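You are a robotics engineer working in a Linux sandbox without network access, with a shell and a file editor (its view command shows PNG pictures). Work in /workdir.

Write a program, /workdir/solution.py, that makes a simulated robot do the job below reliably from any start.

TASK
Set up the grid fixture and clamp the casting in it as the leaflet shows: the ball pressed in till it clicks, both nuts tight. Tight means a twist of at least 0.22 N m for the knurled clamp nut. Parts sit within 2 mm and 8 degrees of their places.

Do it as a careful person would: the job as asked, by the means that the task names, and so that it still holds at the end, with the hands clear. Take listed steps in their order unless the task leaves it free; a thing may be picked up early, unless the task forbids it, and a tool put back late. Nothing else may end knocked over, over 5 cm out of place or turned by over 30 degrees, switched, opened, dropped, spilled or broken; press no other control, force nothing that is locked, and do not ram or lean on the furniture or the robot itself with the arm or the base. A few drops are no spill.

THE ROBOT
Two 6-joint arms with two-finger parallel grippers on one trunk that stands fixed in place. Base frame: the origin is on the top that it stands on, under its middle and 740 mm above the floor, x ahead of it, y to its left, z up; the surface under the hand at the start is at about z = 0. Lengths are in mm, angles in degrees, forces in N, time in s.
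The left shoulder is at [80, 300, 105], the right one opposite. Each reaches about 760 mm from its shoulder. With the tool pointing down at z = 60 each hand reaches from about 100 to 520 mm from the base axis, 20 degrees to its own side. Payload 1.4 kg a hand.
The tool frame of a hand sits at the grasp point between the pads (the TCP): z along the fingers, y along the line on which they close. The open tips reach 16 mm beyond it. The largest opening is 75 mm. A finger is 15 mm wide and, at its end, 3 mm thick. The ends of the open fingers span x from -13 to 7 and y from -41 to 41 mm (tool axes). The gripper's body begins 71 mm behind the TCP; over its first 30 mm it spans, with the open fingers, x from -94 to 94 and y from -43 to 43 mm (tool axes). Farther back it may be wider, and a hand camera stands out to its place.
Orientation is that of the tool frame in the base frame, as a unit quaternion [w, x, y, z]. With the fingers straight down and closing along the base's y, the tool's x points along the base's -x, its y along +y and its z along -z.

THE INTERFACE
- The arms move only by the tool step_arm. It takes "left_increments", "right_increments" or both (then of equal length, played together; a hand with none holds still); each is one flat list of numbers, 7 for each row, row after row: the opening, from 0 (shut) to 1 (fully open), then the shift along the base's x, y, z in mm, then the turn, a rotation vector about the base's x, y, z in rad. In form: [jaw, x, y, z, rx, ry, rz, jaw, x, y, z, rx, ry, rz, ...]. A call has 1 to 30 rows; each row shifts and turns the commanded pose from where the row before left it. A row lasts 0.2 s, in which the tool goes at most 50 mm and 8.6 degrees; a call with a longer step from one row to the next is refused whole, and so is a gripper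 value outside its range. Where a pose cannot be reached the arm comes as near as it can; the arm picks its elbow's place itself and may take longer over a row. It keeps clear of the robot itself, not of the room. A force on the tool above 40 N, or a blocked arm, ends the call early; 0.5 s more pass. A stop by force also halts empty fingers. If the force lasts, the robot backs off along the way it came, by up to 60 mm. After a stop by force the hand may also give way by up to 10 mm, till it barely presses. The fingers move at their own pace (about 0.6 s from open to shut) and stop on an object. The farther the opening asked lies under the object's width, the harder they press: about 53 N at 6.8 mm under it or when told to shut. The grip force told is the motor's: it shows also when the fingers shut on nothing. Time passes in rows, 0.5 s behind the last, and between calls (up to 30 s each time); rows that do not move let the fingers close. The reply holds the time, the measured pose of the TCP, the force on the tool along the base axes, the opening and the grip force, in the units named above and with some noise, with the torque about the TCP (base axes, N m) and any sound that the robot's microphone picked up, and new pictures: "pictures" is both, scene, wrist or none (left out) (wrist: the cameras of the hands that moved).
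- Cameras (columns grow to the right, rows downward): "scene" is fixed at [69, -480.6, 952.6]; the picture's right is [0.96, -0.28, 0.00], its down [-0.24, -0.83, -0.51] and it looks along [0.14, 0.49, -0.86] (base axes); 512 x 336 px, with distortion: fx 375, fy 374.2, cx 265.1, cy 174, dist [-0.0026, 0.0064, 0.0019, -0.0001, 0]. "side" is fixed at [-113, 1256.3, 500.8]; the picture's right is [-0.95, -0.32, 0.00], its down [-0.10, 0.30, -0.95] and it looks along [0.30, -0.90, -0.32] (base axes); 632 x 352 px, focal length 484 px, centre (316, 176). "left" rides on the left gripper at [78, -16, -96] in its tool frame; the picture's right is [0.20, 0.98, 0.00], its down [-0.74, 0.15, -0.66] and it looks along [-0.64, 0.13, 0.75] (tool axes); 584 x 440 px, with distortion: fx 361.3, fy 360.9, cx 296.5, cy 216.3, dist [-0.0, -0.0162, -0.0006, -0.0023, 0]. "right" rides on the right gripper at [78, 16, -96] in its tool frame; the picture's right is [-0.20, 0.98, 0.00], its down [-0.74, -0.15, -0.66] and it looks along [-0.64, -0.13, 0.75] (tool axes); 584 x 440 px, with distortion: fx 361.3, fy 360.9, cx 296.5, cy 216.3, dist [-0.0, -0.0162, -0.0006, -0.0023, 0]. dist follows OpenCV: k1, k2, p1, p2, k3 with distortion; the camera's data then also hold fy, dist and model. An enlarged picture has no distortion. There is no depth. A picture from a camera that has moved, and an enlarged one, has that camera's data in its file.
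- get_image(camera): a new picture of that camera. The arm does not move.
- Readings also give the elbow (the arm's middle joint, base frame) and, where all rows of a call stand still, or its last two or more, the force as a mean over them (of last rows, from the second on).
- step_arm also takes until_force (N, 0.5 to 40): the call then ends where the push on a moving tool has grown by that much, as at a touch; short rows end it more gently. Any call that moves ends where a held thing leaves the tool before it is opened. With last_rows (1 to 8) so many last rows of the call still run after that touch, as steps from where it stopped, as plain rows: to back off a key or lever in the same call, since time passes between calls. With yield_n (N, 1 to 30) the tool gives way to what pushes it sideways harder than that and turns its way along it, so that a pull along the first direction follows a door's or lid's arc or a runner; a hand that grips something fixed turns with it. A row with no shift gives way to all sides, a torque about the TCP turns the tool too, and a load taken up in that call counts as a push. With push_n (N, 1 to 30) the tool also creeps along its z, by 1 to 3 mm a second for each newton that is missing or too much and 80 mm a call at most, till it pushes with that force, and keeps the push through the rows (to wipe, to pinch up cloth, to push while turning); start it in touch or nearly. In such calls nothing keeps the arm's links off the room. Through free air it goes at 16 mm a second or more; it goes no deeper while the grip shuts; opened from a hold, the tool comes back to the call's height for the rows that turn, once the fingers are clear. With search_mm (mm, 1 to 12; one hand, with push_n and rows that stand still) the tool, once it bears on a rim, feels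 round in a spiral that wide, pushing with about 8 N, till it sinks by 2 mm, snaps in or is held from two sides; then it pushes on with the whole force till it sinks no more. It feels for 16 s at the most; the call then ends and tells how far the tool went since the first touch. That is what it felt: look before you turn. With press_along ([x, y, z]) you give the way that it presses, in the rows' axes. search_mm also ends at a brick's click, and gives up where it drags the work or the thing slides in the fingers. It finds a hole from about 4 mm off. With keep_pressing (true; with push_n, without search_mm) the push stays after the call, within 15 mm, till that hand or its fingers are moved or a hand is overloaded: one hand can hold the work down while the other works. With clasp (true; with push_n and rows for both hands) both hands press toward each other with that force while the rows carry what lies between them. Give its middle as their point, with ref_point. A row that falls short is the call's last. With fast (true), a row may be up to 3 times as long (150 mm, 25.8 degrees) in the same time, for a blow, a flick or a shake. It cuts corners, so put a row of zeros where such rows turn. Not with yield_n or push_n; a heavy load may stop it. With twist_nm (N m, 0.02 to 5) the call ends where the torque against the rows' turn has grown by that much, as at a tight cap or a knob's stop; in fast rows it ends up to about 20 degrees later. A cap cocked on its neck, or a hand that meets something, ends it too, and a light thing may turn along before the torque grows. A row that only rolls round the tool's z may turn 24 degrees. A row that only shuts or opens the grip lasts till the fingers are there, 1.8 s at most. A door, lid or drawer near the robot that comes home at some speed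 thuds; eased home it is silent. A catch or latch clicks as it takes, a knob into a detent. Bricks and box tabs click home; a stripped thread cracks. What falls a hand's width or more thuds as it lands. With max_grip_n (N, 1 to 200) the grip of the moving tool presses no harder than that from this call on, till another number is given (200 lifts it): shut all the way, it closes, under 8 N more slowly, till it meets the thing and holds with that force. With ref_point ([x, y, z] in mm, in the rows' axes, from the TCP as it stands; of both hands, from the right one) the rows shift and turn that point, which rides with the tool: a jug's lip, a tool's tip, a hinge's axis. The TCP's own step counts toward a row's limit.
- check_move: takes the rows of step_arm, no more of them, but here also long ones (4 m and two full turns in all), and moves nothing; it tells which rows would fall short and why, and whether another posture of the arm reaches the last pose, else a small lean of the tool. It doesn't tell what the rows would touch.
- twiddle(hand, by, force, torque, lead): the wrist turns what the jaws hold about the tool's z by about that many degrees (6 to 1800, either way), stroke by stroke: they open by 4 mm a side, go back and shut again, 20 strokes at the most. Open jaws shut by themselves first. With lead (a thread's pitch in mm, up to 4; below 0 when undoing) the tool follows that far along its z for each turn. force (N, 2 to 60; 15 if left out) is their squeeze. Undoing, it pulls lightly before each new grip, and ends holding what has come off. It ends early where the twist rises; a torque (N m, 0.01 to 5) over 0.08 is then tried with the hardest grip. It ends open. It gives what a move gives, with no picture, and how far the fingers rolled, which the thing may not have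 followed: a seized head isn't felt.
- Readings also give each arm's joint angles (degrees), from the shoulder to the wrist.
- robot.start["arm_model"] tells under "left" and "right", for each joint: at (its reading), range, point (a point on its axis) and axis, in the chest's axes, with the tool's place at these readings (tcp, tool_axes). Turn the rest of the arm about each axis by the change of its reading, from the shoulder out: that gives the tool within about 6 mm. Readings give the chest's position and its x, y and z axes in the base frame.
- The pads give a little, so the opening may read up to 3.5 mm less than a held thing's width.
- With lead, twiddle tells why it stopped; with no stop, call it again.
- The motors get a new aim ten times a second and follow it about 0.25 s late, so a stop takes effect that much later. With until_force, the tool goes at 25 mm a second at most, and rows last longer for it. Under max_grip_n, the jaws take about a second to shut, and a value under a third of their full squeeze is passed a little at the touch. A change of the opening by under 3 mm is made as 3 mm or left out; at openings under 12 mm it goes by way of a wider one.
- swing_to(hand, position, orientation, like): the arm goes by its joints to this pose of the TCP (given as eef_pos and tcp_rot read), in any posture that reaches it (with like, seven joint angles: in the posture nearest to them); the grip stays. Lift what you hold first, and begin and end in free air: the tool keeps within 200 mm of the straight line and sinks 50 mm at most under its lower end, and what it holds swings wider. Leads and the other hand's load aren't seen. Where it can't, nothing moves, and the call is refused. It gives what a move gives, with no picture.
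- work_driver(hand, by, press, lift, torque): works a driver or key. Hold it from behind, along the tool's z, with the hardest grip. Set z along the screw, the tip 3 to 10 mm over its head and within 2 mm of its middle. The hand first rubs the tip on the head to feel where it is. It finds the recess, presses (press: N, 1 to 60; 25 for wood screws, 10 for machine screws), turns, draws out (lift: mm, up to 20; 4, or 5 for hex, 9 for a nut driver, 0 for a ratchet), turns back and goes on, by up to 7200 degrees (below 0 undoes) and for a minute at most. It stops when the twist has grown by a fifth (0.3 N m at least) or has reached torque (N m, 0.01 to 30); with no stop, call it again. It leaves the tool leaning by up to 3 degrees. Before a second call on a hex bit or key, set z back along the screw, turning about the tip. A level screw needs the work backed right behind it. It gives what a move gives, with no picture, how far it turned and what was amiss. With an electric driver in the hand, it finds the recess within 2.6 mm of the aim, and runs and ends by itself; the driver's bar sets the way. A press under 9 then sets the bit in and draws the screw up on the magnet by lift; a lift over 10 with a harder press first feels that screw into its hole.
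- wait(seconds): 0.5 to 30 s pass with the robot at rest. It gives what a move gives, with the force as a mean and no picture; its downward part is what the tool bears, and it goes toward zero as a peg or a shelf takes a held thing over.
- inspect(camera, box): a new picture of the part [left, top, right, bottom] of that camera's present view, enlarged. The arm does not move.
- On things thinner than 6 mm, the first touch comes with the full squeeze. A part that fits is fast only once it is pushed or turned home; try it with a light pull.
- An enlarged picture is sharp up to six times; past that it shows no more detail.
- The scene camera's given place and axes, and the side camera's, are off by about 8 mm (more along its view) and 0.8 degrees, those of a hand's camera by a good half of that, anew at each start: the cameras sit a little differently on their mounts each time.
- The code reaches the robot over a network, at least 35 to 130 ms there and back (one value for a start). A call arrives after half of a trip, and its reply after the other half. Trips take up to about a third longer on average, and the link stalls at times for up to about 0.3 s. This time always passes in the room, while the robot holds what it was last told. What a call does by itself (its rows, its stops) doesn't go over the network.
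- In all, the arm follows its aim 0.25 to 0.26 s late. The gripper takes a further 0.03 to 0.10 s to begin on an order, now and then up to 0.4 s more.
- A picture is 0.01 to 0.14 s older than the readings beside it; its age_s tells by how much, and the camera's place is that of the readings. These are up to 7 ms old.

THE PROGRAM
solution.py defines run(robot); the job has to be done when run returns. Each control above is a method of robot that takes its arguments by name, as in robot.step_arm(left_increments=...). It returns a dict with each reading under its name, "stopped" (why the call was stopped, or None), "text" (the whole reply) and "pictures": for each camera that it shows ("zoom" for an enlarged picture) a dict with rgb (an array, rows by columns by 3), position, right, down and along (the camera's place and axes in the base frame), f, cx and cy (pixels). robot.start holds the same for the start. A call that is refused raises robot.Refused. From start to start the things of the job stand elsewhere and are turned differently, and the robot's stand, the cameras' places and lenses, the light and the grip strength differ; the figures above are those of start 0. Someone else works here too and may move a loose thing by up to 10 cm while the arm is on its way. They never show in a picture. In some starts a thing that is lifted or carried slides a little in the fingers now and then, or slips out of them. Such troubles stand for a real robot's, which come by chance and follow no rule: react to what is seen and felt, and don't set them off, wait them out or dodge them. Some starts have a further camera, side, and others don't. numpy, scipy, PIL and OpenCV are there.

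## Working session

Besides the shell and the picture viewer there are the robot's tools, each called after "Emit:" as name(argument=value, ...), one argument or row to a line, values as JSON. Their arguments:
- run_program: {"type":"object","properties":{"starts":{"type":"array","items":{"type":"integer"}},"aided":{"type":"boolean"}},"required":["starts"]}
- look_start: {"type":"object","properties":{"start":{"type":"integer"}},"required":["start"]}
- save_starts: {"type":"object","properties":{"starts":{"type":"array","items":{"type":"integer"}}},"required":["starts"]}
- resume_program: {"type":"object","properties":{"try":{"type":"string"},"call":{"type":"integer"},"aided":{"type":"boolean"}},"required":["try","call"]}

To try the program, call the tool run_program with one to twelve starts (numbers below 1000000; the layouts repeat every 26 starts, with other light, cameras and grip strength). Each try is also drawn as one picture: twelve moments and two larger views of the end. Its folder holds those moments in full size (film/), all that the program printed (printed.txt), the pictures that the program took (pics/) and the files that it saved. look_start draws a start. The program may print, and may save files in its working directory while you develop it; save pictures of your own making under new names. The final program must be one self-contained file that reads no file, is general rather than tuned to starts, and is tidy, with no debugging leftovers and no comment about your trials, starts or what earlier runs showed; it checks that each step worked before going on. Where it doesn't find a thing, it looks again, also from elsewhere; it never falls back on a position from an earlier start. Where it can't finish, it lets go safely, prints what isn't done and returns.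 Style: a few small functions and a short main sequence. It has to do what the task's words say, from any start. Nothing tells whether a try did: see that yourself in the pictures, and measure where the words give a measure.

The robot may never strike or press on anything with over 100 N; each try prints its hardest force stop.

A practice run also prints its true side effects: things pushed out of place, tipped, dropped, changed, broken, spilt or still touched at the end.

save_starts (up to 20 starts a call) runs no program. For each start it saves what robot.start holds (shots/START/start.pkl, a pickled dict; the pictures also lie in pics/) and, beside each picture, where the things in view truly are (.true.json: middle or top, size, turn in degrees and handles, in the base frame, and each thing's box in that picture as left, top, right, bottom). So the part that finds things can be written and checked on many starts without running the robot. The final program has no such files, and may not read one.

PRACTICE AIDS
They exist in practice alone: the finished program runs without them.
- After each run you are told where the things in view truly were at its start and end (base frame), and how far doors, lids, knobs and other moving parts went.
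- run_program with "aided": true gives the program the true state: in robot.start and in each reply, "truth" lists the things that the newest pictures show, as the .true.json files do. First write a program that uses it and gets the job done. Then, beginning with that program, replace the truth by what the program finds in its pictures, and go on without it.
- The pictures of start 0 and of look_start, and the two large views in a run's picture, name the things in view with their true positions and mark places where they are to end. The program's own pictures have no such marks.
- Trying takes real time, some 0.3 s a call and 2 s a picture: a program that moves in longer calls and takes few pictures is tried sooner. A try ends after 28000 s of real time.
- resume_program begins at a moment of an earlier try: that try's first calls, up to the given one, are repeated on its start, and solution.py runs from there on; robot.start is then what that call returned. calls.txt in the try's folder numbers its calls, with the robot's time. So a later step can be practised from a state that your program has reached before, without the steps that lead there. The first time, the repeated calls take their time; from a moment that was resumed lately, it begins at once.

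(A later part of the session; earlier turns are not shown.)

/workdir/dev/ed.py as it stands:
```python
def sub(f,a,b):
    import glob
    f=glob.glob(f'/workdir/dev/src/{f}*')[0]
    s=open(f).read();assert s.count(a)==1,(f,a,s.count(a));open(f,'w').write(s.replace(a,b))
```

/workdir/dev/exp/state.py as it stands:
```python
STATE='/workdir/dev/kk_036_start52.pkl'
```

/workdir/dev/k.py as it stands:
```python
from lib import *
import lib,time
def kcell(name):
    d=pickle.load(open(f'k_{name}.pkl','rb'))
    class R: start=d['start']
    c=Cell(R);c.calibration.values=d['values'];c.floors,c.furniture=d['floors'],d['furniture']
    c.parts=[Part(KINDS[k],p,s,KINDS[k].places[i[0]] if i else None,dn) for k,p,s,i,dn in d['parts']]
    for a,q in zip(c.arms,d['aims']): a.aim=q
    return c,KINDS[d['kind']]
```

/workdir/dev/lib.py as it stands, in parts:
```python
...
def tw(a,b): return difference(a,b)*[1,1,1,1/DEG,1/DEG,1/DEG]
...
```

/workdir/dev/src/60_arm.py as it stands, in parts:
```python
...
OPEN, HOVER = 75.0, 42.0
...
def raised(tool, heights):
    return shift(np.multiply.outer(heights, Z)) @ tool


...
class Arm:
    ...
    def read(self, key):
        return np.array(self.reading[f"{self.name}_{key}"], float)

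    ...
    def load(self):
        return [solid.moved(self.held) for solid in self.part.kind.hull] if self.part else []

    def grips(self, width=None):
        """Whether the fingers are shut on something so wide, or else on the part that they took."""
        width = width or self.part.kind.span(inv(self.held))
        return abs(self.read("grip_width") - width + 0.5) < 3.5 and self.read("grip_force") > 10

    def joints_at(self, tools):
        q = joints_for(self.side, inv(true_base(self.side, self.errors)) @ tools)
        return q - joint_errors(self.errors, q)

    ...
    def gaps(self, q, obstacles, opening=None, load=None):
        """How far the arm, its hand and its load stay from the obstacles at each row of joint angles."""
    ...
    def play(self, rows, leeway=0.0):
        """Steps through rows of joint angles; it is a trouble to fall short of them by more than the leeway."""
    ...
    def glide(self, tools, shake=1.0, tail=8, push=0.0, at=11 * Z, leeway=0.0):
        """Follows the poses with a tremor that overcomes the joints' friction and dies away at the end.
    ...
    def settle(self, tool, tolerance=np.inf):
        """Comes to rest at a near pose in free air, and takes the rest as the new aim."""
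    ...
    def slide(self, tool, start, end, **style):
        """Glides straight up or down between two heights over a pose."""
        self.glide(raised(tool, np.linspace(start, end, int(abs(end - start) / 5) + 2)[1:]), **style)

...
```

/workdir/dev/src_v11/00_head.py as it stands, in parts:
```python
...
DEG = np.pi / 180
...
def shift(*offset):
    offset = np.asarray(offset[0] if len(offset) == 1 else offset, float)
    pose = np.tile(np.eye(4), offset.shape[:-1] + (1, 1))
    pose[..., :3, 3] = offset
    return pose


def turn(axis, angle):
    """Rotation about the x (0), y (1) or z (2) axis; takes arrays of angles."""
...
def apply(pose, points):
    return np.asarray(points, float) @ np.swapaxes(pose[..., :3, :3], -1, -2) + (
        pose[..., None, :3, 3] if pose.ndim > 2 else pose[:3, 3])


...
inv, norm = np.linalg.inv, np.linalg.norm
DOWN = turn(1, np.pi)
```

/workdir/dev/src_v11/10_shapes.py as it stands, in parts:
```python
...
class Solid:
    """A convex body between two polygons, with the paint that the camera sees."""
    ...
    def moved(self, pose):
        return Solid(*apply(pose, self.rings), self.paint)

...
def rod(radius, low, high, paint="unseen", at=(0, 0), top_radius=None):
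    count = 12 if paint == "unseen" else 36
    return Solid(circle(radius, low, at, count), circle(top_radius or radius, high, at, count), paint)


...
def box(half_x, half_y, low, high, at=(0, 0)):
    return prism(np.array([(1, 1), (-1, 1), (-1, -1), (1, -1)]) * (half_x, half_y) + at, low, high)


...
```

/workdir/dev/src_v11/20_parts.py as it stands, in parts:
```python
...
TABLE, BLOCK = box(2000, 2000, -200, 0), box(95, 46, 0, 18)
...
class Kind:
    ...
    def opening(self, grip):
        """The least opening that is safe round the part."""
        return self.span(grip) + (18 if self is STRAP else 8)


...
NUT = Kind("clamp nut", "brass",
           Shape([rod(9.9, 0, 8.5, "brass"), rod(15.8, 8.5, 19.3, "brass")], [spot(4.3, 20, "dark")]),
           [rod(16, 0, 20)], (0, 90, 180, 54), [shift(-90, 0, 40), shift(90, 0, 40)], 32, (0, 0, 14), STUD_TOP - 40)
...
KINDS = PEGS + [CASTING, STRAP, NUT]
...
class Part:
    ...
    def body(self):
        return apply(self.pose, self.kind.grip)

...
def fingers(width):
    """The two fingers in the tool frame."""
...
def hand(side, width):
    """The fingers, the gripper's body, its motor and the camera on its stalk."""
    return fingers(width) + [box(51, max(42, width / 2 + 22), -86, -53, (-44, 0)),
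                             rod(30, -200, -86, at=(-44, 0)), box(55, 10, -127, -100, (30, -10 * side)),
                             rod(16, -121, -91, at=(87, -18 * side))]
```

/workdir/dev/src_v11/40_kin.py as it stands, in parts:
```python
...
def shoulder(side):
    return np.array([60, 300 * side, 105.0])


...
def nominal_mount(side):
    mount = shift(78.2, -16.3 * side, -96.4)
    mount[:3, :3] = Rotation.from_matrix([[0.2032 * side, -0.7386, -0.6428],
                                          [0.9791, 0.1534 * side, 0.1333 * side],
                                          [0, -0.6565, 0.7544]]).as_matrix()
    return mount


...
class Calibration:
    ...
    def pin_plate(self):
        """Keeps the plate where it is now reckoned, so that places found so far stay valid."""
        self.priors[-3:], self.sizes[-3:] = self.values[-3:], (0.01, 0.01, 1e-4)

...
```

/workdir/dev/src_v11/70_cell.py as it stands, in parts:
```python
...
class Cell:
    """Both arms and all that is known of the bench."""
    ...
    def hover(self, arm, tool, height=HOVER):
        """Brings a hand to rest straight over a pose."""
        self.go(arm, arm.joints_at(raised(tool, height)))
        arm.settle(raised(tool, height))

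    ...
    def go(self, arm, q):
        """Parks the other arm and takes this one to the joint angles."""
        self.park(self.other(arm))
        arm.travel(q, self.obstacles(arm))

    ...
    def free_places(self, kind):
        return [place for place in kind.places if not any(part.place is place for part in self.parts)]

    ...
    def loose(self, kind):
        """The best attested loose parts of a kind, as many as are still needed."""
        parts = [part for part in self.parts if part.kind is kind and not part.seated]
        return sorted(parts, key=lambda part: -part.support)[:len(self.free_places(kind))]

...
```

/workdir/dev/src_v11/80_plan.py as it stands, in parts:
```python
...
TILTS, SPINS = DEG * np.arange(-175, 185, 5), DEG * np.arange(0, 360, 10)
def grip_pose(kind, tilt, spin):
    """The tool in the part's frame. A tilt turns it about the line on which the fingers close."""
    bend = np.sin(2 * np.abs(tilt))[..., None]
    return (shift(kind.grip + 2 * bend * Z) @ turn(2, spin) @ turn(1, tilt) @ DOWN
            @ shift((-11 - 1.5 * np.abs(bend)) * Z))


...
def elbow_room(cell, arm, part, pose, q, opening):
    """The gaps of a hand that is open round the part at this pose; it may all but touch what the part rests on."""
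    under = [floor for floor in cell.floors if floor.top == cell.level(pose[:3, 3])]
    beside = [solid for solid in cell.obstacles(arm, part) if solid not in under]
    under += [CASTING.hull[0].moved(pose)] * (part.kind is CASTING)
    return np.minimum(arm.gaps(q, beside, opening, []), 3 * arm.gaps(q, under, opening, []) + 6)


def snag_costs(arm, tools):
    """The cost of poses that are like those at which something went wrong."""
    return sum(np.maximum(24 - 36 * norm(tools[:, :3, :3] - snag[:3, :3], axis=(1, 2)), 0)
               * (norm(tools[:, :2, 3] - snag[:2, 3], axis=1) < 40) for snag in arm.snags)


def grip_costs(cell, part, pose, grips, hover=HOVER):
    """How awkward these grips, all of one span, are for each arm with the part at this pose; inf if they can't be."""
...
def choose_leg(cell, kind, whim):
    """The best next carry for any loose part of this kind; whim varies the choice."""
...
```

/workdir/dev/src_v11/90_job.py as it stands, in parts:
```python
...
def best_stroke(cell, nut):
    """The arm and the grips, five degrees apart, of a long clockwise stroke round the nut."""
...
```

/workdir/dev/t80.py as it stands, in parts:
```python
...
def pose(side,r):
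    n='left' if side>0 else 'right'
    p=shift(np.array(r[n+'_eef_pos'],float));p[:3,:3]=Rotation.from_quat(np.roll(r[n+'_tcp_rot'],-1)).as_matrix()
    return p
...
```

```bash
cd /workdir/dev; export OMP_NUM_THREADS=1 OPENBLAS_NUM_THREADS=1; python3 - <<'E'
import json,glob
seen={}
for f in glob.glob('../shots/25/pics/*.true.json'):
    d=json.load(open(f))
    for t in (d if isinstance(d,list) else d.get('things',d)):
        t=dict(t);t.pop('box',None);seen[str(t)]=1
for s in sorted(seen): print(s[:200])
E
grep -v check_move ../runs/040_start25/notes.txt | grep -E "plate " | cut -c1-160 | head -40
```

```text
{'name': 'bearing cover casting', 'centre': [212.0, -114.0, 13.0], 'size': [142.0, 82.0, 26.0], 'yaw': -177.0, 'tilt': 0, 'foot_top_z': [0.0, 26.0]}
{'name': 'black strap clamp', 'centre': [202.0, 319.0, 6.0], 'size': [75.0, 24.0, 12.0], 'yaw': -136.0, 'tilt': 0, 'foot_top_z': [0.0, 12.0]}
{'name': 'black strap clamp', 'centre': [4.0, 165.0, 6.0], 'size': [75.0, 24.0, 12.0], 'yaw': -43.0, 'tilt': 0, 'foot_top_z': [0.0, 12.0]}
{'name': 'blue locating pin', 'centre': [280.0, 378.0, 21.0], 'size': [18.0, 18.0, 41.0], 'yaw': 15.0, 'tilt': 0, 'foot_top_z': [0.0, 41.0]}
{'name': 'blue locating pin', 'centre': [586.0, 201.0, 21.0], 'size': [18.0, 18.0, 41.0], 'yaw': -148.0, 'tilt': 0, 'foot_top_z': [0.0, 41.0]}
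{'name': 'fixture leaflet', 'centre': [622.0, 15.0, 133.0], 'size': [420.0, 193.0, 265.0], 'yaw': -131.0, 'tilt': 0, 'foot_top_z': [0.0, 265.0]}
{'name': 'green tooling ball', 'centre': [425.0, 69.0, 9.0], 'size': [18.0, 18.0, 48.0], 'yaw': -92.0, 'tilt': 90, 'foot_top_z': [-2.0, 19.0]}
{'name': 'knurled clamp nut', 'centre': [100.0, -16.0, 10.0], 'size': [32.0, 32.0, 20.0], 'yaw': 126.0, 'tilt': 0, 'foot_top_z': [0.0, 20.0]}
{'name': 'knurled clamp nut', 'centre': [182.0, 143.0, 10.0], 'size': [32.0, 32.0, 20.0], 'yaw': 101.0, 'tilt': 0, 'foot_top_z': [0.0, 20.0]}
{'name': 'locator block', 'centre': [559.0, 375.0, 9.0], 'size': [190.0, 92.0, 18.0], 'yaw': -135.0, 'tilt': 0, 'foot_top_z': [0.0, 18.0]}
{'name': 'red heel post', 'centre': [329.0, 291.0, 22.0], 'size': [18.0, 18.0, 43.0], 'yaw': -123.0, 'tilt': 0, 'foot_top_z': [0.0, 43.0]}
{'name': 'red heel post', 'centre': [333.0, 350.0, 22.0], 'size': [18.0, 18.0, 43.0], 'yaw': 71.0, 'tilt': 0, 'foot_top_z': [0.0, 43.0]}
{'name': 'yellow rest pad', 'centre': [542.0, 231.0, 14.0], 'size': [22.0, 22.0, 28.0], 'yaw': 168.0, 'tilt': 0, 'foot_top_z': [0.0, 28.0]}
{'name': 'yellow rest pad', 'centre': [613.0, 252.0, 14.0], 'size': [22.0, 22.0, 28.0], 'yaw': -67.0, 'tilt': 0, 'foot_top_z': [0.0, 28.0]}
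{'name': 'yellow rest pad', 'centre': [732.0, 377.0, 14.0], 'size': [22.0, 22.0, 28.0], 'yaw': 144.0, 'tilt': 0, 'foot_top_z': [0.0, 28.0]}
[12 0] plate right 1.0 672 [ 379.01  148.11   -1.31    0.7     1.03 -137.34]
[16 0] plate right 1.0 667 [ 1.7   0.89  5.9   0.8  -0.42 -0.17]
[20 0] plate right 1.0 670 [-8.87  9.45 -3.59 -0.11 -0.05 -0.23]
[24 0] plate right 1.0 669 [-2.04 -1.08 -1.   -0.43 -0.03 -0.27]
[28 0] plate right 1.0 677 [ 0.01 -0.44 -0.18 -0.21  0.01  0.  ]
[32 0] plate right 1.0 666 [-0.24  1.54  1.03  0.01  0.09  0.14]
[36 0] plate right 1.0 676 [ 0.43  0.18  0.31  0.04 -0.08  0.05]
[43 0] plate left 1.0 558 [ 11.35 -15.67  -4.36  -1.91   2.74  -0.62]
[49 0] plate left 1.0 677 [ -7.25  25.28 -15.09   4.14   1.87   0.58]
[56 0] plate left 1.0 671 [ 2.35 15.82  5.65  0.42 -0.03  0.4 ]
[60 0] plate left 1.0 596 [ 1.59 -0.97  0.76 -0.02 -0.43 -0.09]
[64 0] plate left 1.0 661 [ 0.38 -0.68  0.13 -0.11 -0.05 -0.1 ]
[68 0] plate left 1.0 645 [ 0.13  0.78 -1.17  0.15  0.29  0.16]
[72 0] plate left 1.0 603 [-0.26  1.02  0.73  0.16 -0.22 -0.21]
[152 0]   plate 1.0 995 [-0.32 -1.27  0.64 -0.18 -0.21 -0.16]
[160 0]   plate 1.0 1010 [-0.22 -1.06  0.43 -0.14 -0.13 -0.11]
[175 0]   plate 1.0 918 [ 0.13 -0.11  0.87 -0.1  -0.2  -0.09]
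[183 0]   plate 1.0 837 [ 0.44 -0.5   0.88 -0.09 -0.22  0.03]
```

```bash
cd /workdir/dev; export OMP_NUM_THREADS=1 OPENBLAS_NUM_THREADS=1; cat mkstate.py exp/r1.py; head -c 600 exp/state.py; cat build.py; cat ed.py; cat t43.py
```

```text
from lib import *
name=sys.argv[1]
d=pickle.load(open(f'k_{name}.pkl','rb'))
for k in ('floors','furniture'): d[k]=[(*s.rings,s.paint) for s in d[k]]
pickle.dump(d,open(f'kk_{name}.pkl','wb'))
open('exp/state.py','w').write(f"STATE='/workdir/dev/kk_{name}.pkl'\n")
import pickle as _p2, os as _os
class _Fresh:
    pass
def run(robot):
    d=_p2.load(open(STATE,'rb'))
    r=robot.wait(seconds=0.5)
    robot.start=d['start']
    cell=Cell(robot);c=cell.calibration
    c.values=d['values'];c.priors=c.values.copy();c.sizes=c.sizes*0.1;c.plate_known=True;c.pin_plate()
    cell.floors,cell.furniture=[[Solid(*x) for x in d[k]] for k in ('floors','furniture')]
    cell.floors[0]=TABLE
    cell.parts=[Part(KINDS[k],p,s,KINDS[k].places[i[0]] if i else None,dn) for k,p,s,i,dn in d['parts']]
    for a,q in zip(cell.arms,d['aims']): a.aim=q;a.reading={**a.reading,**r}
    cell.busy_at=cell.plate[:3,3]
    try:
        for kind in KINDS[d['kind']:d['kind']+1]:
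            fit_all(cell,kind)
        print('done')
    except Trouble as t: print('stopped',t)
STATE='/workdir/dev/kk_036_start52.pkl'
import sys,glob,re,os
d=os.path.dirname(os.path.abspath(__file__))
s=''.join(open(f).read() for f in sorted(glob.glob(d+'/src/*.py')))
if sys.argv[1:]==['final']:
    s=re.sub(r'(?m)^ *note\(.*\n','',s).rstrip()+'\n'
else:
    for f in sys.argv[1:]:
        if ':' not in f: s+='\n'+open(f).read()
    s+=open(d+'/rec.py').read()
    for f in sys.argv[1:]:
        if ':' in f: s=s.replace('RESUME=None',f"RESUME=('/workdir/runs/{f.split(':')[0]}/log.pkl',{f.split(':')[1]})")
compile(s,'s','exec');open(d+'/../solution.py','w').write(s)
def sub(f,a,b):
    import glob
    f=glob.glob(f'/workdir/dev/src/{f}*')[0]
    s=open(f).read();assert s.count(a)==1,(f,a,s.count(a));open(f,'w').write(s.replace(a,b))
from t39 import *
lib.Cell.admits=lambda *a:True
for n in map(int,sys.argv[1:]):
    cell=world(n);o=[]
    cell.furniture[1]=PLATE.solids[1].moved(cell.plate);lib.note=lambda *a:None
    for kind in KINDS:
        while cell.free_places(kind):
            try: leg=choose_leg(cell,kind,0)
            except Trouble as e: o.append('TROUBLE');break
            o.append(f"{kind.name.split()[-1]}:{leg.arm.name[0]}{leg.cost:.0f}"+('>' if leg.place is None else ''))
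            leg.part.pose=leg.target;leg.part.place=leg.place
            if kind is NUT:
                a,g=best_stroke(cell,leg.part);o.append(f"[{a.name[0]}{len(g)}/{np.arccos(-g[0,2,2])/DEG:.0f}]")
    print(n,*o,flush=True)
```

```bash
cd /workdir/dev; export OMP_NUM_THREADS=1 OPENBLAS_NUM_THREADS=1; cat > exp/touch.py <<'E'
import pickle as _p2
def run(robot):
    d=_p2.load(open(STATE,'rb'))
    r=robot.wait(seconds=0.5)
    robot.start=d['start']
    cell=Cell(robot);c=cell.calibration
    c.values=d['values'];c.priors=c.values.copy();c.sizes=c.sizes*0.1;c.plate_known=True;c.pin_plate()
    cell.floors,cell.furniture=[[Solid(*x) for x in d[k]] for k in ('floors','furniture')]
    cell.floors[0]=TABLE
    cell.parts=[Part(KINDS[k],p,s,KINDS[k].places[i[0]] if i else None,dn) for k,p,s,i,dn in d['parts']]
    for a,q in zip(cell.arms,d['aims']): a.aim=q;a.reading={**a.reading,**r}
    arm=cell.arms[1];arm.opening=34
    for tilt in (0,56,66,80):
        tool=shift(400+2*tilt,-400,0)@turn(2,-12*DEG)@turn(1,-tilt*DEG)@DOWN
        low=min(apply(tool,s.points)[:,2].min() for s in hand(arm.side,34))
        tool=raised(tool,-low)
        cell.hover(arm,tool,35)
        arm.slide(tool,35,12)
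        for h in range(10,-22,-3):
            arm.glide([raised(tool,h)],1.0,8)
            t=arm.tool
            gap=min(apply(t,s.points)[:,2].min() for s in hand(arm.side,34))
            print(tilt,h,round(gap,1),tw(t,raised(tool,h)),arm.read('wrist_force'),arm.read('wrist_torque'))
            if gap-h>7: break
        arm.slide(tool,h,50)
E
python3 mkstate.py 040_start25; python3 build.py exp/state.py exp/touch.py
```

```text
(no output)
```

Emit:
resume_program(
  try="040_start25",
  call=184,
)

```text
start 25: the program ran to its end; ended at 352 s after 6 calls; force stops 0; side effects: none; picture: runs/044_start25/film.png
truly, at the start (base frame, mm): yellow rest pad middle [613.0, 252.0, 14.0], turned -67.0 degrees; yellow rest pad middle [732.0, 377.0, 14.0], turned 144.0 degrees; yellow rest pad middle [542.0, 231.0, 14.0], turned 168.0 degrees; blue locating pin middle [280.0, 378.0, 21.0], turned 15.0 degrees; blue locating pin middle [586.0, 201.0, 21.0], turned -148.0 degrees; red heel post middle [333.0, 350.0, 22.0], turned 71.0 degrees; red heel post middle [329.0, 291.0, 22.0], turned -123.0 degrees; bearing cover casting middle [212.0, -114.0, 13.0], turned -177.0 degrees; black strap clamp middle [202.0, 319.0, 6.0], turned -136.0 degrees; black strap clamp middle [4.0, 165.0, 6.0], turned -43.0 degrees; green tooling ball middle [425.0, 69.0, 9.0], turned -92.0 degrees; knurled clamp nut middle [100.0, -16.0, 10.0], turned 126.0 degrees; knurled clamp nut middle [182.0, 143.0, 10.0], turned 101.0 degrees; locator block middle [559.0, 375.0, 9.0], turned -135.0 degrees; fixture leaflet middle [622.0, 15.0, 133.0], turned -131.0 degrees
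truly, at the end (base frame, mm): yellow rest pad middle [407.0, 195.0, 22.0], turned -33.0 degrees; yellow rest pad middle [732.0, 377.0, 14.0], turned 144.0 degrees; yellow rest pad middle [343.0, 173.0, 22.0], turned 122.0 degrees; blue locating pin middle [280.0, 378.0, 21.0], turned 15.0 degrees; blue locating pin middle [586.0, 201.0, 21.0], turned -148.0 degrees; red heel post middle [333.0, 350.0, 22.0], turned 71.0 degrees; red heel post middle [329.0, 291.0, 22.0], turned -123.0 degrees; bearing cover casting middle [212.0, -114.0, 13.0], turned -177.0 degrees; black strap clamp middle [202.0, 319.0, 6.0], turned -136.0 degrees; black strap clamp middle [4.0, 165.0, 6.0], turned -43.0 degrees; green tooling ball middle [425.0, 69.0, 9.0], turned -92.0 degrees; knurled clamp nut middle [100.0, -16.0, 10.0], turned 126.0 degrees; knurled clamp nut middle [182.0, 143.0, 10.0], turned 101.0 degrees
rm, arm.joints_at(raised(tool, height)))
    ~~~~~~~^^^^^^^^^^^^^^^^^^^^^^^^^^^^^^^^^^^^^^^^^^
  File "solution.py", line 1047, in go
    arm.travel(q, self.obstacles(arm))
    ~~~~~~~~~~^^^^^^^^^^^^^^^^^^^^^^^^
  File "solution.py", line 937, in travel
    self.play(self.rows(route + [goal]), 25)
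    ~~~~~~~~~^^^^^^^^^^^^^^^^^^^^^^^^^^^^^^^
  File "solution.py", line 906, in play
    raise self.snag(stop or "a pose was out of reach")
<run_path>.Trouble: the right arm: stopped in row 8 (right hand): the arm was blocked (forearm on something outside); the commanded pose is now the measured one

calls 6 real 4 cpu 0
```

```bash
cd /workdir/dev; export OMP_NUM_THREADS=1 OPENBLAS_NUM_THREADS=1; sed -i 's/arm=cell.arms\[1\]/arm=cell.arms[0]/; s/shift(400+2\*tilt,-400,0)@turn(2,-12\*DEG)/shift(430+1.5*tilt,520+0.5*tilt,0)@turn(2,28*DEG)/; s/        cell.hover(arm,tool,35)/        print("free",arm.gaps(arm.joints_at(raised(tool,[35,20])),cell.obstacles(arm)))\n        cell.hover(arm,tool,35)/' exp/touch.py; python3 build.py exp/state.py exp/touch.py
```

```text
(no output)
```

Emit:
resume_program(
  try="040_start25",
  call=184,
)

```text
start 25: the program ran to its end; ended at 491 s after 54 calls; force stops 0; side effects: none; picture: runs/045_start25/film.png
truly, at the start (base frame, mm): yellow rest pad middle [613.0, 252.0, 14.0], turned -67.0 degrees; yellow rest pad middle [732.0, 377.0, 14.0], turned 144.0 degrees; yellow rest pad middle [542.0, 231.0, 14.0], turned 168.0 degrees; blue locating pin middle [280.0, 378.0, 21.0], turned 15.0 degrees; blue locating pin middle [586.0, 201.0, 21.0], turned -148.0 degrees; red heel post middle [333.0, 350.0, 22.0], turned 71.0 degrees; red heel post middle [329.0, 291.0, 22.0], turned -123.0 degrees; bearing cover casting middle [212.0, -114.0, 13.0], turned -177.0 degrees; black strap clamp middle [202.0, 319.0, 6.0], turned -136.0 degrees; black strap clamp middle [4.0, 165.0, 6.0], turned -43.0 degrees; green tooling ball middle [425.0, 69.0, 9.0], turned -92.0 degrees; knurled clamp nut middle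 [100.0, -16.0, 10.0], turned 126.0 degrees; knurled clamp nut middle [182.0, 143.0, 10.0], turned 101.0 degrees; locator block middle [559.0, 375.0, 9.0], turned -135.0 degrees; fixture leaflet middle [622.0, 15.0, 133.0], turned -131.0 degrees
truly, at the end (base frame, mm): yellow rest pad middle [407.0, 195.0, 22.0], turned -33.0 degrees; yellow rest pad middle [732.0, 377.0, 14.0], turned 144.0 degrees; yellow rest pad middle [343.0, 173.0, 22.0], turned 122.0 degrees; blue locating pin middle [280.0, 378.0, 21.0], turned 15.0 degrees; blue locating pin middle [586.0, 201.0, 21.0], turned -148.0 degrees; red heel post middle [333.0, 350.0, 22.0], turned 71.0 degrees; red heel post middle [329.0, 291.0, 22.0], turned -123.0 degrees; bearing cover casting middle [212.0, -114.0, 13.0], turned -177.0 degrees; black strap clamp middle [202.0, 319.0, 6.0], turned -136.0 degrees; black strap clamp middle [4.0, 165.0, 6.0], turned -43.0 degrees; green tooling ball middle [425.0, 69.0, 9.0], turned -92.0 degrees; knurled clamp nut middle [100.0, -16.0, 10.0], turned 126.0 degrees; knurled clamp nut middle [182.0, 143.0, 10.0], turned 101.0 degrees; locator block middle [559.0, 375.0, 9.0], turned -135.0 degrees
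  4.13 -0.13 -0.31  0.1 ] [-3.2 -2.4 -0.7] [ 0.04 -0.02  0.05]
0 -5 1.7 [-0.85  0.38  6.95 -0.21 -0.59  0.27] [-2.5 -1.8  0.6] [ 0.05 -0.03  0.03]
0 -8 2.1 [-0.45  0.25 10.25 -0.06 -0.71  0.13] [0.7 0.3 3.2] [0.07 0.   0.05]
free [35.01 20.01]
56 10 13.7 [ 0.26 -0.42  4.59  0.1  -0.38  0.05] [-2.9 -0.9  1.1] [-0.04  0.04 -0.04]
56 7 11.4 [ 1.57  0.08  5.97  0.28 -0.64  0.11] [ 4.   2.2 -0.9] [-0.08  0.08 -0.03]
56 4 7.7 [ 0.41  0.07  5.19  0.22 -0.63  0.23] [1.9 2.3 1. ] [-0.04  0.07 -0.02]
56 1 4.7 [-0.75  1.63  4.72  0.05 -0.5   0.21] [0.9 1.  0.2] [0.01 0.03 0.01]
56 -2 3.0 [ 0.87  1.14  6.95  0.18 -0.88 -0.22] [-0.7  0.   0.9] [ 0.04 -0.01 -0.04]
56 -5 -1.1 [-0.35  2.21  5.86  0.22 -0.86 -0.01] [0.4 0.4 0.6] [ 0.   -0.01  0.03]
56 -8 -3.3 [ 0.51  1.95  6.63  0.23 -0.87 -0.04] [-0.5 -1.5  0.5] [0.02 0.   0.01]
56 -11 -6.5 [ 0.59  2.02  6.26  0.21 -0.77 -0.02] [-0.6  0.2  0. ] [ 0.03 -0.02  0.05]
56 -14 -8.6 [ 1.28  2.35  7.25  0.29 -0.76  0.16] [-0.4 -0.3 -0.1] [-0.02  0.03 -0.03]
56 -17 -8.8 [ 1.55  1.44 10.75  0.39 -1.08 -0.01] [-1.4  0.4  1.8] [-0.22  0.25 -0.09]
free [35.01 20.01]
66 10 13.3 [ 2.5  -1.93  4.77  0.22 -0.68 -0.29] [0.5 0.4 1.3] [-0.01  0.05 -0.08]
66 7 10.1 [ 1.37 -0.8   3.94  0.09 -0.42 -0.12] [ 0.7 -0.1 -0.7] [ 0.01 -0.04  0.01]
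66 4 7.6 [ 1.2  -0.18  3.91  0.04 -0.16 -0.09] [ 0.7  0.1 -0.7] [ 0.   -0.01  0.  ]
66 1 3.6 [ 0.89  0.27  3.53  0.15 -0.41 -0.2 ] [-0.2 -1.3  0.5] [0.02 0.01 0.01]
66 -2 1.7 [ 2.77  0.34  4.9   0.18 -0.52 -0.24] [ 0.5  0.2 -0.2] [-0.01  0.01  0.01]
66 -5 -0.2 [ 1.51  1.51  6.32  0.27 -0.66 -0.28] [-0.6  0.1  0.2] [0.   0.01 0.01]
66 -8 -3.7 [ 1.21  0.87  5.44  0.32 -0.42  0.11] [-0.2  0.4  0.3] [-0.02  0.02 -0.01]
66 -11 -6.1 [ 1.49  0.28  6.81  0.45 -0.77 -0.05] [-1.4 -0.4  0.4] [-0.04  0.04 -0.01]
66 -14 -5.8 [ 2.07  1.15 10.65  0.25 -1.18 -0.49] [-2.1 -1.2  1.9] [-0.15  0.25  0.06]
free [35.01 20.01]
80 10 11.5 [-1.2   0.83  1.98  0.03 -0.31  0.28] [ 0.9  0.  -0.4] [-0.05  0.05 -0.01]
80 7 7.1 [-1.68  0.43  0.19  0.05 -0.05  0.14] [-0.4 -1.  -0.3] [-0.06  0.   -0.04]
80 4 7.4 [-1.41  1.78  4.21  0.12 -0.47 -0.05] [0.1 0.1 0.1] [ 0.03 -0.04  0.03]
80 1 4.0 [-1.68  0.4   4.15  0.24 -0.6   0.02] [-1.2 -0.7 -0.5] [ 0.04 -0.02  0.04]
80 -2 0.7 [-0.77  1.38  3.74  0.29 -0.45 -0.08] [ 0.4 -0.5  0.2] [-0.03  0.01  0.02]
80 -5 -1.5 [-0.35  0.43  5.17  0.46 -0.73  0.2 ] [-1.4 -1.   0. ] [ 0.01 -0.07 -0.01]
80 -8 -1.0 [ 0.77  2.42  9.33  0.56 -1.11  0.23] [ 0.  -1.2  1.3] [-0.05  0.09 -0.04]
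calls 54 real 54 cpu 1
```

```bash
cd /workdir/runs; cat $(ls -d */ | tail -1)printed.txt | cut -c1-170
```

```text
free [34.98 19.98]
0 10 11.8 [-1.62 -0.04  1.94 -0.31 -0.1   0.13] [-1.7 -1.  -0.7] [-0.03  0.    0.04]
0 7 10.1 [-0.95  1.36  3.18 -0.11 -0.33  0.04] [1.2 0.4 0.4] [-0.01  0.02  0.  ]
0 4 5.3 [-2.07  1.24  1.48 -0.28 -0.22  0.07] [-1.4 -1.2 -0.4] [ 0.03 -0.02  0.04]
0 1 3.9 [-2.34  2.31  2.93  0.02 -0.25  0.22] [5.  2.  0.3] [-0.05  0.06  0.01]
0 -2 2.0 [-0.77 -0.18  4.13 -0.13 -0.31  0.1 ] [-3.2 -2.4 -0.7] [ 0.04 -0.02  0.05]
0 -5 1.7 [-0.85  0.38  6.95 -0.21 -0.59  0.27] [-2.5 -1.8  0.6] [ 0.05 -0.03  0.03]
0 -8 2.1 [-0.45  0.25 10.25 -0.06 -0.71  0.13] [0.7 0.3 3.2] [0.07 0.   0.05]
free [35.01 20.01]
56 10 13.7 [ 0.26 -0.42  4.59  0.1  -0.38  0.05] [-2.9 -0.9  1.1] [-0.04  0.04 -0.04]
56 7 11.4 [ 1.57  0.08  5.97  0.28 -0.64  0.11] [ 4.   2.2 -0.9] [-0.08  0.08 -0.03]
56 4 7.7 [ 0.41  0.07  5.19  0.22 -0.63  0.23] [1.9 2.3 1. ] [-0.04  0.07 -0.02]
56 1 4.7 [-0.75  1.63  4.72  0.05 -0.5   0.21] [0.9 1.  0.2] [0.01 0.03 0.01]
56 -2 3.0 [ 0.87  1.14  6.95  0.18 -0.88 -0.22] [-0.7  0.   0.9] [ 0.04 -0.01 -0.04]
56 -5 -1.1 [-0.35  2.21  5.86  0.22 -0.86 -0.01] [0.4 0.4 0.6] [ 0.   -0.01  0.03]
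56 -8 -3.3 [ 0.51  1.95  6.63  0.23 -0.87 -0.04] [-0.5 -1.5  0.5] [0.02 0.   0.01]
56 -11 -6.5 [ 0.59  2.02  6.26  0.21 -0.77 -0.02] [-0.6  0.2  0. ] [ 0.03 -0.02  0.05]
56 -14 -8.6 [ 1.28  2.35  7.25  0.29 -0.76  0.16] [-0.4 -0.3 -0.1] [-0.02  0.03 -0.03]
56 -17 -8.8 [ 1.55  1.44 10.75  0.39 -1.08 -0.01] [-1.4  0.4  1.8] [-0.22  0.25 -0.09]
free [35.01 20.01]
66 10 13.3 [ 2.5  -1.93  4.77  0.22 -0.68 -0.29] [0.5 0.4 1.3] [-0.01  0.05 -0.08]
66 7 10.1 [ 1.37 -0.8   3.94  0.09 -0.42 -0.12] [ 0.7 -0.1 -0.7] [ 0.01 -0.04  0.01]
66 4 7.6 [ 1.2  -0.18  3.91  0.04 -0.16 -0.09] [ 0.7  0.1 -0.7] [ 0.   -0.01  0.  ]
66 1 3.6 [ 0.89  0.27  3.53  0.15 -0.41 -0.2 ] [-0.2 -1.3  0.5] [0.02 0.01 0.01]
66 -2 1.7 [ 2.77  0.34  4.9   0.18 -0.52 -0.24] [ 0.5  0.2 -0.2] [-0.01  0.01  0.01]
66 -5 -0.2 [ 1.51  1.51  6.32  0.27 -0.66 -0.28] [-0.6  0.1  0.2] [0.   0.01 0.01]
66 -8 -3.7 [ 1.21  0.87  5.44  0.32 -0.42  0.11] [-0.2  0.4  0.3] [-0.02  0.02 -0.01]
66 -11 -6.1 [ 1.49  0.28  6.81  0.45 -0.77 -0.05] [-1.4 -0.4  0.4] [-0.04  0.04 -0.01]
66 -14 -5.8 [ 2.07  1.15 10.65  0.25 -1.18 -0.49] [-2.1 -1.2  1.9] [-0.15  0.25  0.06]
free [35.01 20.01]
80 10 11.5 [-1.2   0.83  1.98  0.03 -0.31  0.28] [ 0.9  0.  -0.4] [-0.05  0.05 -0.01]
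80 7 7.1 [-1.68  0.43  0.19  0.05 -0.05  0.14] [-0.4 -1.  -0.3] [-0.06  0.   -0.04]
80 4 7.4 [-1.41  1.78  4.21  0.12 -0.47 -0.05] [0.1 0.1 0.1] [ 0.03 -0.04  0.03]
80 1 4.0 [-1.68  0.4   4.15  0.24 -0.6   0.02] [-1.2 -0.7 -0.5] [ 0.04 -0.02  0.04]
80 -2 0.7 [-0.77  1.38  3.74  0.29 -0.45 -0.08] [ 0.4 -0.5  0.2] [-0.03  0.01  0.02]
80 -5 -1.5 [-0.35  0.43  5.17  0.46 -0.73  0.2 ] [-1.4 -1.   0. ] [ 0.01 -0.07 -0.01]
80 -8 -1.0 [ 0.77  2.42  9.33  0.56 -1.11  0.23] [ 0.  -1.2  1.3] [-0.05  0.09 -0.04]
calls 54 real 54 cpu 1
```

```bash
cd /workdir/dev; export OMP_NUM_THREADS=1 OPENBLAS_NUM_THREADS=1; cat > t87.py <<'E'
from k import *
def hand2(side, width):
    return fingers(width) + [box(51, max(42, width / 2 + 22), -86, -53, (-44, 0)),
                             rod(30, -200, -86, at=(-44, 0)), box(55, 10, -127, -100, (30, -10 * side)),
                             rod(14, -26, 2).moved(nominal_mount(side))]
lib.hand=hand2
c,kind=kcell('040_start25')
p=c.loose(kind)[0];arm=c.arms[0]
print('block',c.floors[2].points[:4].round())
for t in (50,52.5,55,57.5,60):
    sp=np.arange(-60,61,5)*DEG
    tools=shift(p.pose[:3,3])@grip_pose(kind,np.full(len(sp),-t*DEG),sp)
    q=arm.joints_at(tools);ok=np.isfinite(q).all(1)
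    if not ok.any(): print(t,'none');continue
    gt=arm.gaps(q[ok],[TABLE],30,[]);gb=arm.gaps(q[ok],[c.floors[2]],30,[])
    print(t,[(round(s/DEG),round(a/DEG),round(b),round(d)) for s,a,b,d in zip(sp[ok],q[ok,2],gt,gb)])
E
python3 t87.py; python3 - <<'E'
import cv2
im=cv2.imread('/workdir/shots/25/pics/000_side.png');im2=cv2.imread('/workdir/shots/22/pics/000_scene.png')
print(im.shape)
import numpy as np
a=cv2.resize(im,None,fx=2.5,fy=2.5,interpolation=cv2.INTER_CUBIC)
cv2.imwrite('/workdir/pics/m.png',(255*(a/255.)**0.6).astype('uint8'))
E
```

```text
block [[537. 260.   0.]
 [674. 391.   0.]
 [611. 458.   0.]
 [473. 326.   0.]]
50 none
52.5 [(-5, 24, 12, -6), (0, 28, 12, -6), (5, 29, 12, -6), (10, 28, 12, -6), (15, 23, 12, 5)]
55 [(-15, 26, 5, -13), (-10, 34, 5, -13), (-5, 38, 5, -13), (0, 40, 5, -13), (5, 40, 5, -13), (10, 40, 5, -8), (15, 37, 5, 0), (20, 33, 5, 11), (25, 26, 5, 25)]
57.5 [(-20, 30, -2, -20), (-15, 38, -2, -20), (-10, 43, -2, -20), (-5, 46, -2, -20), (0, 48, -2, -20), (5, 48, -2, -19), (10, 47, -2, -7), (15, 46, -2, -2), (20, 43, -2, 11), (25, 38, -2, 24), (30, 30, -2, 28)]
60 [(-25, 31, -9, -23), (-20, 40, -9, -23), (-15, 46, -9, -23), (-10, 50, -9, -23), (-5, 52, -9, -23), (0, 54, -9, -23), (5, 54, -9, -19), (10, 54, -9, -13), (15, 52, -9, -2), (20, 49, -9, 11), (25, 46, -9, 24), (30, 40, -9, 28), (35, 30, -9, 31)]
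(352, 632, 3)
```

View /workdir/pics/m.png

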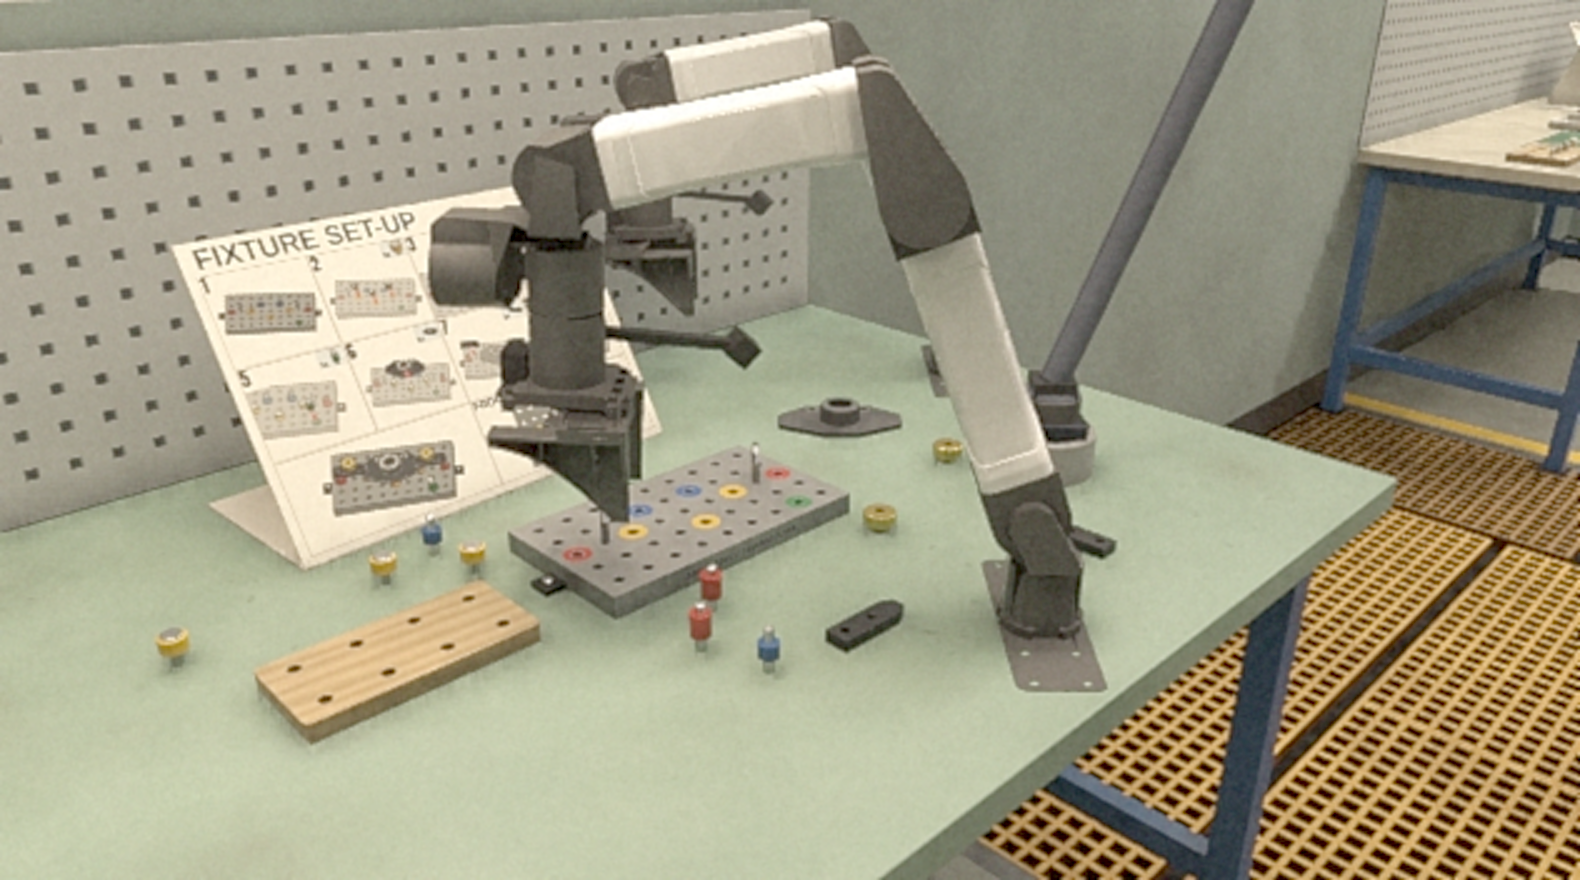

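```bash
cd /workdir/dev; export OMP_NUM_THREADS=1 OPENBLAS_NUM_THREADS=1; python3 - <<'E'
from ed import sub
sub('20','rod(16, -121, -91, at=(87, -18 * side))]','box(14, 12, -24, 2).moved(nominal_mount(side))]')
sub('40','[[-145, -88, 30,','[[-145, -88, 22,')
sub('60','''    def parked(self):''','''    def over(self, tools, heights):
        """Poses so high over these; far out they also draw back, to stay within the arm's reach."""
        out = norm((tools[..., :3, 3] - shoulder(self.side))[..., :2], axis=-1, keepdims=True)
        way = Z - np.interp(out, [620, 660], [0, 0.33]) * tools[..., :3, 2] * [1, 1, 0]
        return shift(np.asarray(heights)[..., None] * way) @ tools

    def parked(self):''')
sub('60','''        """Glides straight up or down between two heights over a pose."""
        self.glide(raised(tool,''','''        """Glides up or down between two heights over a pose."""
        self.glide(self.over(tool,''')
sub('60','''        """Lifts the hand clear, as far as the arm reaches straight up."""
        tools = raised(self.tool,''','''        """Lifts the hand clear, as far as the arm reaches."""
        tools = self.over(self.tool,''')
sub('70','''        """Brings a hand to rest straight over a pose."""
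        self.go(arm, arm.joints_at(raised(tool, height)))
        arm.settle(raised(tool, height))''','''        """Brings a hand to rest over a pose."""
        self.go(arm, arm.joints_at(arm.over(tool, height)))
        arm.settle(arm.over(tool, height))''')
sub('70','arm.joints_at(raised(tool, [HOVER, 0]))','arm.joints_at(arm.over(tool, [HOVER, 0]))')
sub('80','''    endwise = shift(np.mean(kind.ends) * Z) @ turn(2, SPINS) @ turn(0, DEG * np.array([[90], [-90]])) @ shift(-9 * Z)
    return np.vstack([grip_pose(kind, *np.meshgrid(TILTS, SPINS, indexing="ij")), endwise])''','''    endwise = shift(np.mean(kind.ends) * Z) @ turn(2, SPINS) @ turn(0, DEG * np.array([[90], [-90]]))
    return np.vstack([grip_pose(kind, *np.meshgrid(TILTS, SPINS, indexing="ij")), endwise @ shift(2, 0, -11.5)])''')
sub('80','''def grip_costs(cell, part, pose, grips, hover=HOVER):
    """How awkward these grips, all of one span, are for each arm with the part at this pose; inf if they can't be."""''','''def grip_costs(cell, part, pose, grips, entry=None):
    """How awkward these grips, all of one span, are for each arm with the part at this pose; inf if they can't be.

    With an entry, the part has to come straight down from above that height.
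    """''')
sub('80','''        q, above = (arm.joints_at(raised(tools[upright], z)) for z in (0, hover))
''','''        lift, hover = (raised, entry + 25) if entry else (arm.over, HOVER)
        q, above = (arm.joints_at(lift(tools[upright], z)) for z in (0, hover))
''')
sub('80','''    hovers = [HOVER, kind.entry + 25] + [HOVER] * (len(targets) - 1)
    costs = np.array([np.hstack([grip_costs(cell, part, pose, rows, hover) for rows in (grips[:-2], grips[-2:])])
                      for pose, hover in zip([part.pose, *targets], hovers)])''','''    costs = np.array([np.hstack([grip_costs(cell, part, pose, rows, entry) for rows in (grips[:-2], grips[-2:])])
                      for pose, entry in itertools.zip_longest([part.pose, *targets], [None, kind.entry])])''')
sub('85','cramped = arm.gaps(arm.joints_at(raised(planned @ leg.grip, [HOVER]))','cramped = arm.gaps(arm.joints_at(arm.over(planned @ leg.grip, [HOVER]))')
sub('85','arm.play(arm.joints_at(raised(tool, np.linspace(0, HOVER, 5)[1:])))','arm.play(arm.joints_at(arm.over(tool, np.linspace(0, HOVER, 5)[1:])))')
sub('85','arm.settle(raised(tool, HOVER), 5)','arm.settle(arm.over(tool, HOVER), 5)')
sub('85','arm.settle(raised(leg.target @ leg.release, height))','arm.settle(arm.over(leg.target @ leg.release, height))')
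sub('85','cell.go(arm, arm.joints_at(raised(tool, HOVER)))','cell.go(arm, arm.joints_at(arm.over(tool, HOVER)))')
E
cat > t88.py <<'E'
from k import *
lib.Cell.admits=lambda *a:True
lib.note=lambda *a:None
for name in sys.argv[1:]:
    cell,k0=kcell(name);o=[]
    for kind in KINDS[KINDS.index(k0):]:
        while cell.free_places(kind):
            try: leg=choose_leg(cell,kind,0)
            except Trouble as e: o.append('TROUBLE '+str(e));break
            t=leg.part.pose@leg.grip;q=leg.arm.joints_at(leg.arm.over(t,[0,42]))/DEG
            print(kind.name,leg.arm.name,round(leg.cost),leg.part.body.round(),'tilt',round(np.arccos(-t[2,2])/DEG),'q',q[0].round(),q[1,2].round(),'gap',elbow_room(cell,leg.arm,leg.part,leg.part.pose,q[:1]*DEG,kind.opening(leg.grip)).round(1),'to',leg.target[:3,3].round(),'stop' if leg.place is None else '',flush=True)
            leg.part.pose=leg.target;leg.part.place=leg.place
            if kind is NUT and leg.place is not None:
                a,g=best_stroke(cell,leg.part);print(f"   [{a.name[0]}{len(g)}/{np.arccos(-g[0,2,2])/DEG:.0f}]")
    print(name,*o,flush=True)
E
python3 t88.py 040_start22 > /tmp/a.txt & python3 t88.py 040_start25; wait; cat /tmp/a.txt
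```

```text
rest pad left 33 [751. 359.  21.] tilt 55 q [  3.  70.  33.  27. -14. -10.] 34.0 gap [11.3] to [332. 104.  22.] 
locating pin left 18 [297. 375.  21.] tilt 5 q [ 19.   4. 122.  53.   0.  -2.] 115.0 gap [18.3] to [374. 103.  22.] 
locating pin left 21 [599. 186.  21.] tilt 25 q [-10.  54.  48.  57.   0.  -1.] 33.0 gap [23.4] to [418. 144.  22.] 
heel post left 19 [350. 343.  21.] tilt 5 q [ 10.  13. 111.  54.   1.  -1.] 104.0 gap [24.5] to [462. 228.  22.] 
heel post left 19 [344. 286.  21.] tilt 5 q [  4.  19. 105.  64.   3. -27.] 99.0 gap [16.3] to [289.  62.  22.] 
tooling ball right 179 [431.  60.   9.] tilt 20 q [ 38.  57.  47.  63. -15.  44.] 35.0 gap [0.9] to [98. 88.  9.] stop
tooling ball left 56 [105.  88.   9.] tilt 10 q [-59.   3. 130.  57.  11. -58.] 123.0 gap [16.5] to [315. 295.   9.] stop
tooling ball left 28 [316. 302.   9.] tilt 35 q [ 30.  22. 119.  62.  31. -55.] 115.0 gap [13.7] to [269. 126.  22.] 
casting left 19 [ 216. -119.   16.] tilt 15 q [-67.  38.  77.  55.   7.  20.] 69.0 gap [15.6] to [375. 145.  36.] 
strap clamp left 22 [222. 321.   7.] tilt 5 q [ 18.  -5. 136.  57.   3. -27.] 129.0 gap [11.3] to [310.  83.  43.] 
strap clamp left 77 [  8. 172.   7.] tilt 20 q [-82.  -1. 139.  63.  15. -36.] 132.0 gap [5.3] to [441. 207.  43.] 
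clamp nut left 17 [193. 141.  13.] tilt 5 q [-46.  -4. 132.  51.   0. -17.] 125.0 gap [19.] to [310.  83.  62.] 
   [l40/5]
clamp nut left 19 [107. -16.  13.] tilt 10 q [-66.  15. 114.  55.  12. -87.] 108.0 gap [25.8] to [441. 207.  62.] 
   [l30/15]
040_start25
tooling ball right 102 [ 402. -248.    8.] tilt 50 q [ -7.   2. 138.   5. -41. -46.] 133.0 gap [1.7] to [ 219. -150.    9.] stop
tooling ball right 28 [ 214. -145.    9.] tilt 35 q [ 78.  15. 128.  57.  28. -54.] 123.0 gap [13.9] to [ 431. -234.   22.] 
casting right 61 [ 613. -235.   16.] tilt 45 q [15. 52. 58. 46. 39. 53.] 48.0 gap [3.6] to [ 410. -128.   36.] 
strap clamp right 24 [ 511. -515.    6.] tilt 15 q [-36.  52.  58.  68. -15.  95.] 48.0 gap [11.3] to [346. -65.  43.] 
strap clamp right 29 [ 460. -315.    7.] tilt 35 q [-10.  18. 111.  28. -29. -51.] 105.0 gap [6.8] to [ 474. -192.   43.] 
clamp nut right 17 [ 453. -450.   14.] tilt 5 q [-21.  41.  71.  62.  -1.  -3.] 62.0 gap [32.5] to [346. -65.  62.] 
   [r40/5]
clamp nut right 18 [ 316. -235.   13.] tilt 10 q [ 14.   2. 124.  43.  -3. -17.] 117.0 gap [16.5] to [ 474. -192.   62.] 
   [r27/15]
040_start22
```

```bash
cd /workdir/dev; export OMP_NUM_THREADS=1 OPENBLAS_NUM_THREADS=1; python3 - <<'E'
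from ed import sub
sub('80','''                              + snag_costs(arm, tools[index]), np.inf)''','''                              + np.maximum(42 - above[:, 2] / DEG, 0) + snag_costs(arm, tools[index]), np.inf)''')
E
sed "s/KINDS\[d\['kind'\]:d\['kind'\]+1\]/KINDS[d['kind']:4]/" exp/r1.py > exp/r4.py; python3 mkstate.py 040_start25; python3 build.py exp/state.py exp/r4.py
```

```text
(no output)
```

Emit:
resume_program(
  try="040_start25",
  call=184,
)

```text
start 25: the program ran to its end; ended at 685 s after 88 calls; force stops 0; side effects: none; picture: runs/046_start25/film.png
truly, at the start (base frame, mm): yellow rest pad middle [613.0, 252.0, 14.0], turned -67.0 degrees; yellow rest pad middle [732.0, 377.0, 14.0], turned 144.0 degrees; yellow rest pad middle [542.0, 231.0, 14.0], turned 168.0 degrees; blue locating pin middle [280.0, 378.0, 21.0], turned 15.0 degrees; blue locating pin middle [586.0, 201.0, 21.0], turned -148.0 degrees; red heel post middle [333.0, 350.0, 22.0], turned 71.0 degrees; red heel post middle [329.0, 291.0, 22.0], turned -123.0 degrees; bearing cover casting middle [212.0, -114.0, 13.0], turned -177.0 degrees; black strap clamp middle [202.0, 319.0, 6.0], turned -136.0 degrees; black strap clamp middle [4.0, 165.0, 6.0], turned -43.0 degrees; green tooling ball middle [425.0, 69.0, 9.0], turned -92.0 degrees; knurled clamp nut middle [100.0, -16.0, 10.0], turned 126.0 degrees; knurled clamp nut middle [182.0, 143.0, 10.0], turned 101.0 degrees; locator block middle [559.0, 375.0, 9.0], turned -135.0 degrees; fixture leaflet middle [622.0, 15.0, 133.0], turned -131.0 degrees
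truly, at the end (base frame, mm): yellow rest pad middle [407.0, 195.0, 22.0], turned -33.0 degrees; yellow rest pad middle [732.0, 377.0, 14.0], turned 144.0 degrees; yellow rest pad middle [343.0, 173.0, 22.0], turned 122.0 degrees; blue locating pin middle [280.0, 378.0, 21.0], turned 15.0 degrees; blue locating pin middle [586.0, 201.0, 21.0], turned -148.0 degrees; red heel post middle [333.0, 350.0, 22.0], turned 71.0 degrees; red heel post middle [329.0, 291.0, 22.0], turned -123.0 degrees; bearing cover casting middle [212.0, -114.0, 13.0], turned -177.0 degrees; black strap clamp middle [202.0, 319.0, 6.0], turned -136.0 degrees; black strap clamp middle [4.0, 165.0, 6.0], turned -43.0 degrees; green tooling ball middle [425.0, 69.0, 9.0], turned -92.0 degrees; knurled clamp nut middle [100.0, -16.0, 10.0], turned 126.0 degrees; knurled clamp nut middle [182.0, 143.0, 10.0], turned 101.0 degrees; locator block middle [559.0, 375.0, 9.0], turned -135.0 degrees; fixture leaflet middle [622.0, 15.0, 133.0], turned -131.0 degrees
stopped the rest pad can't be gripped where it lies
calls 88 real 381 cpu 228
```

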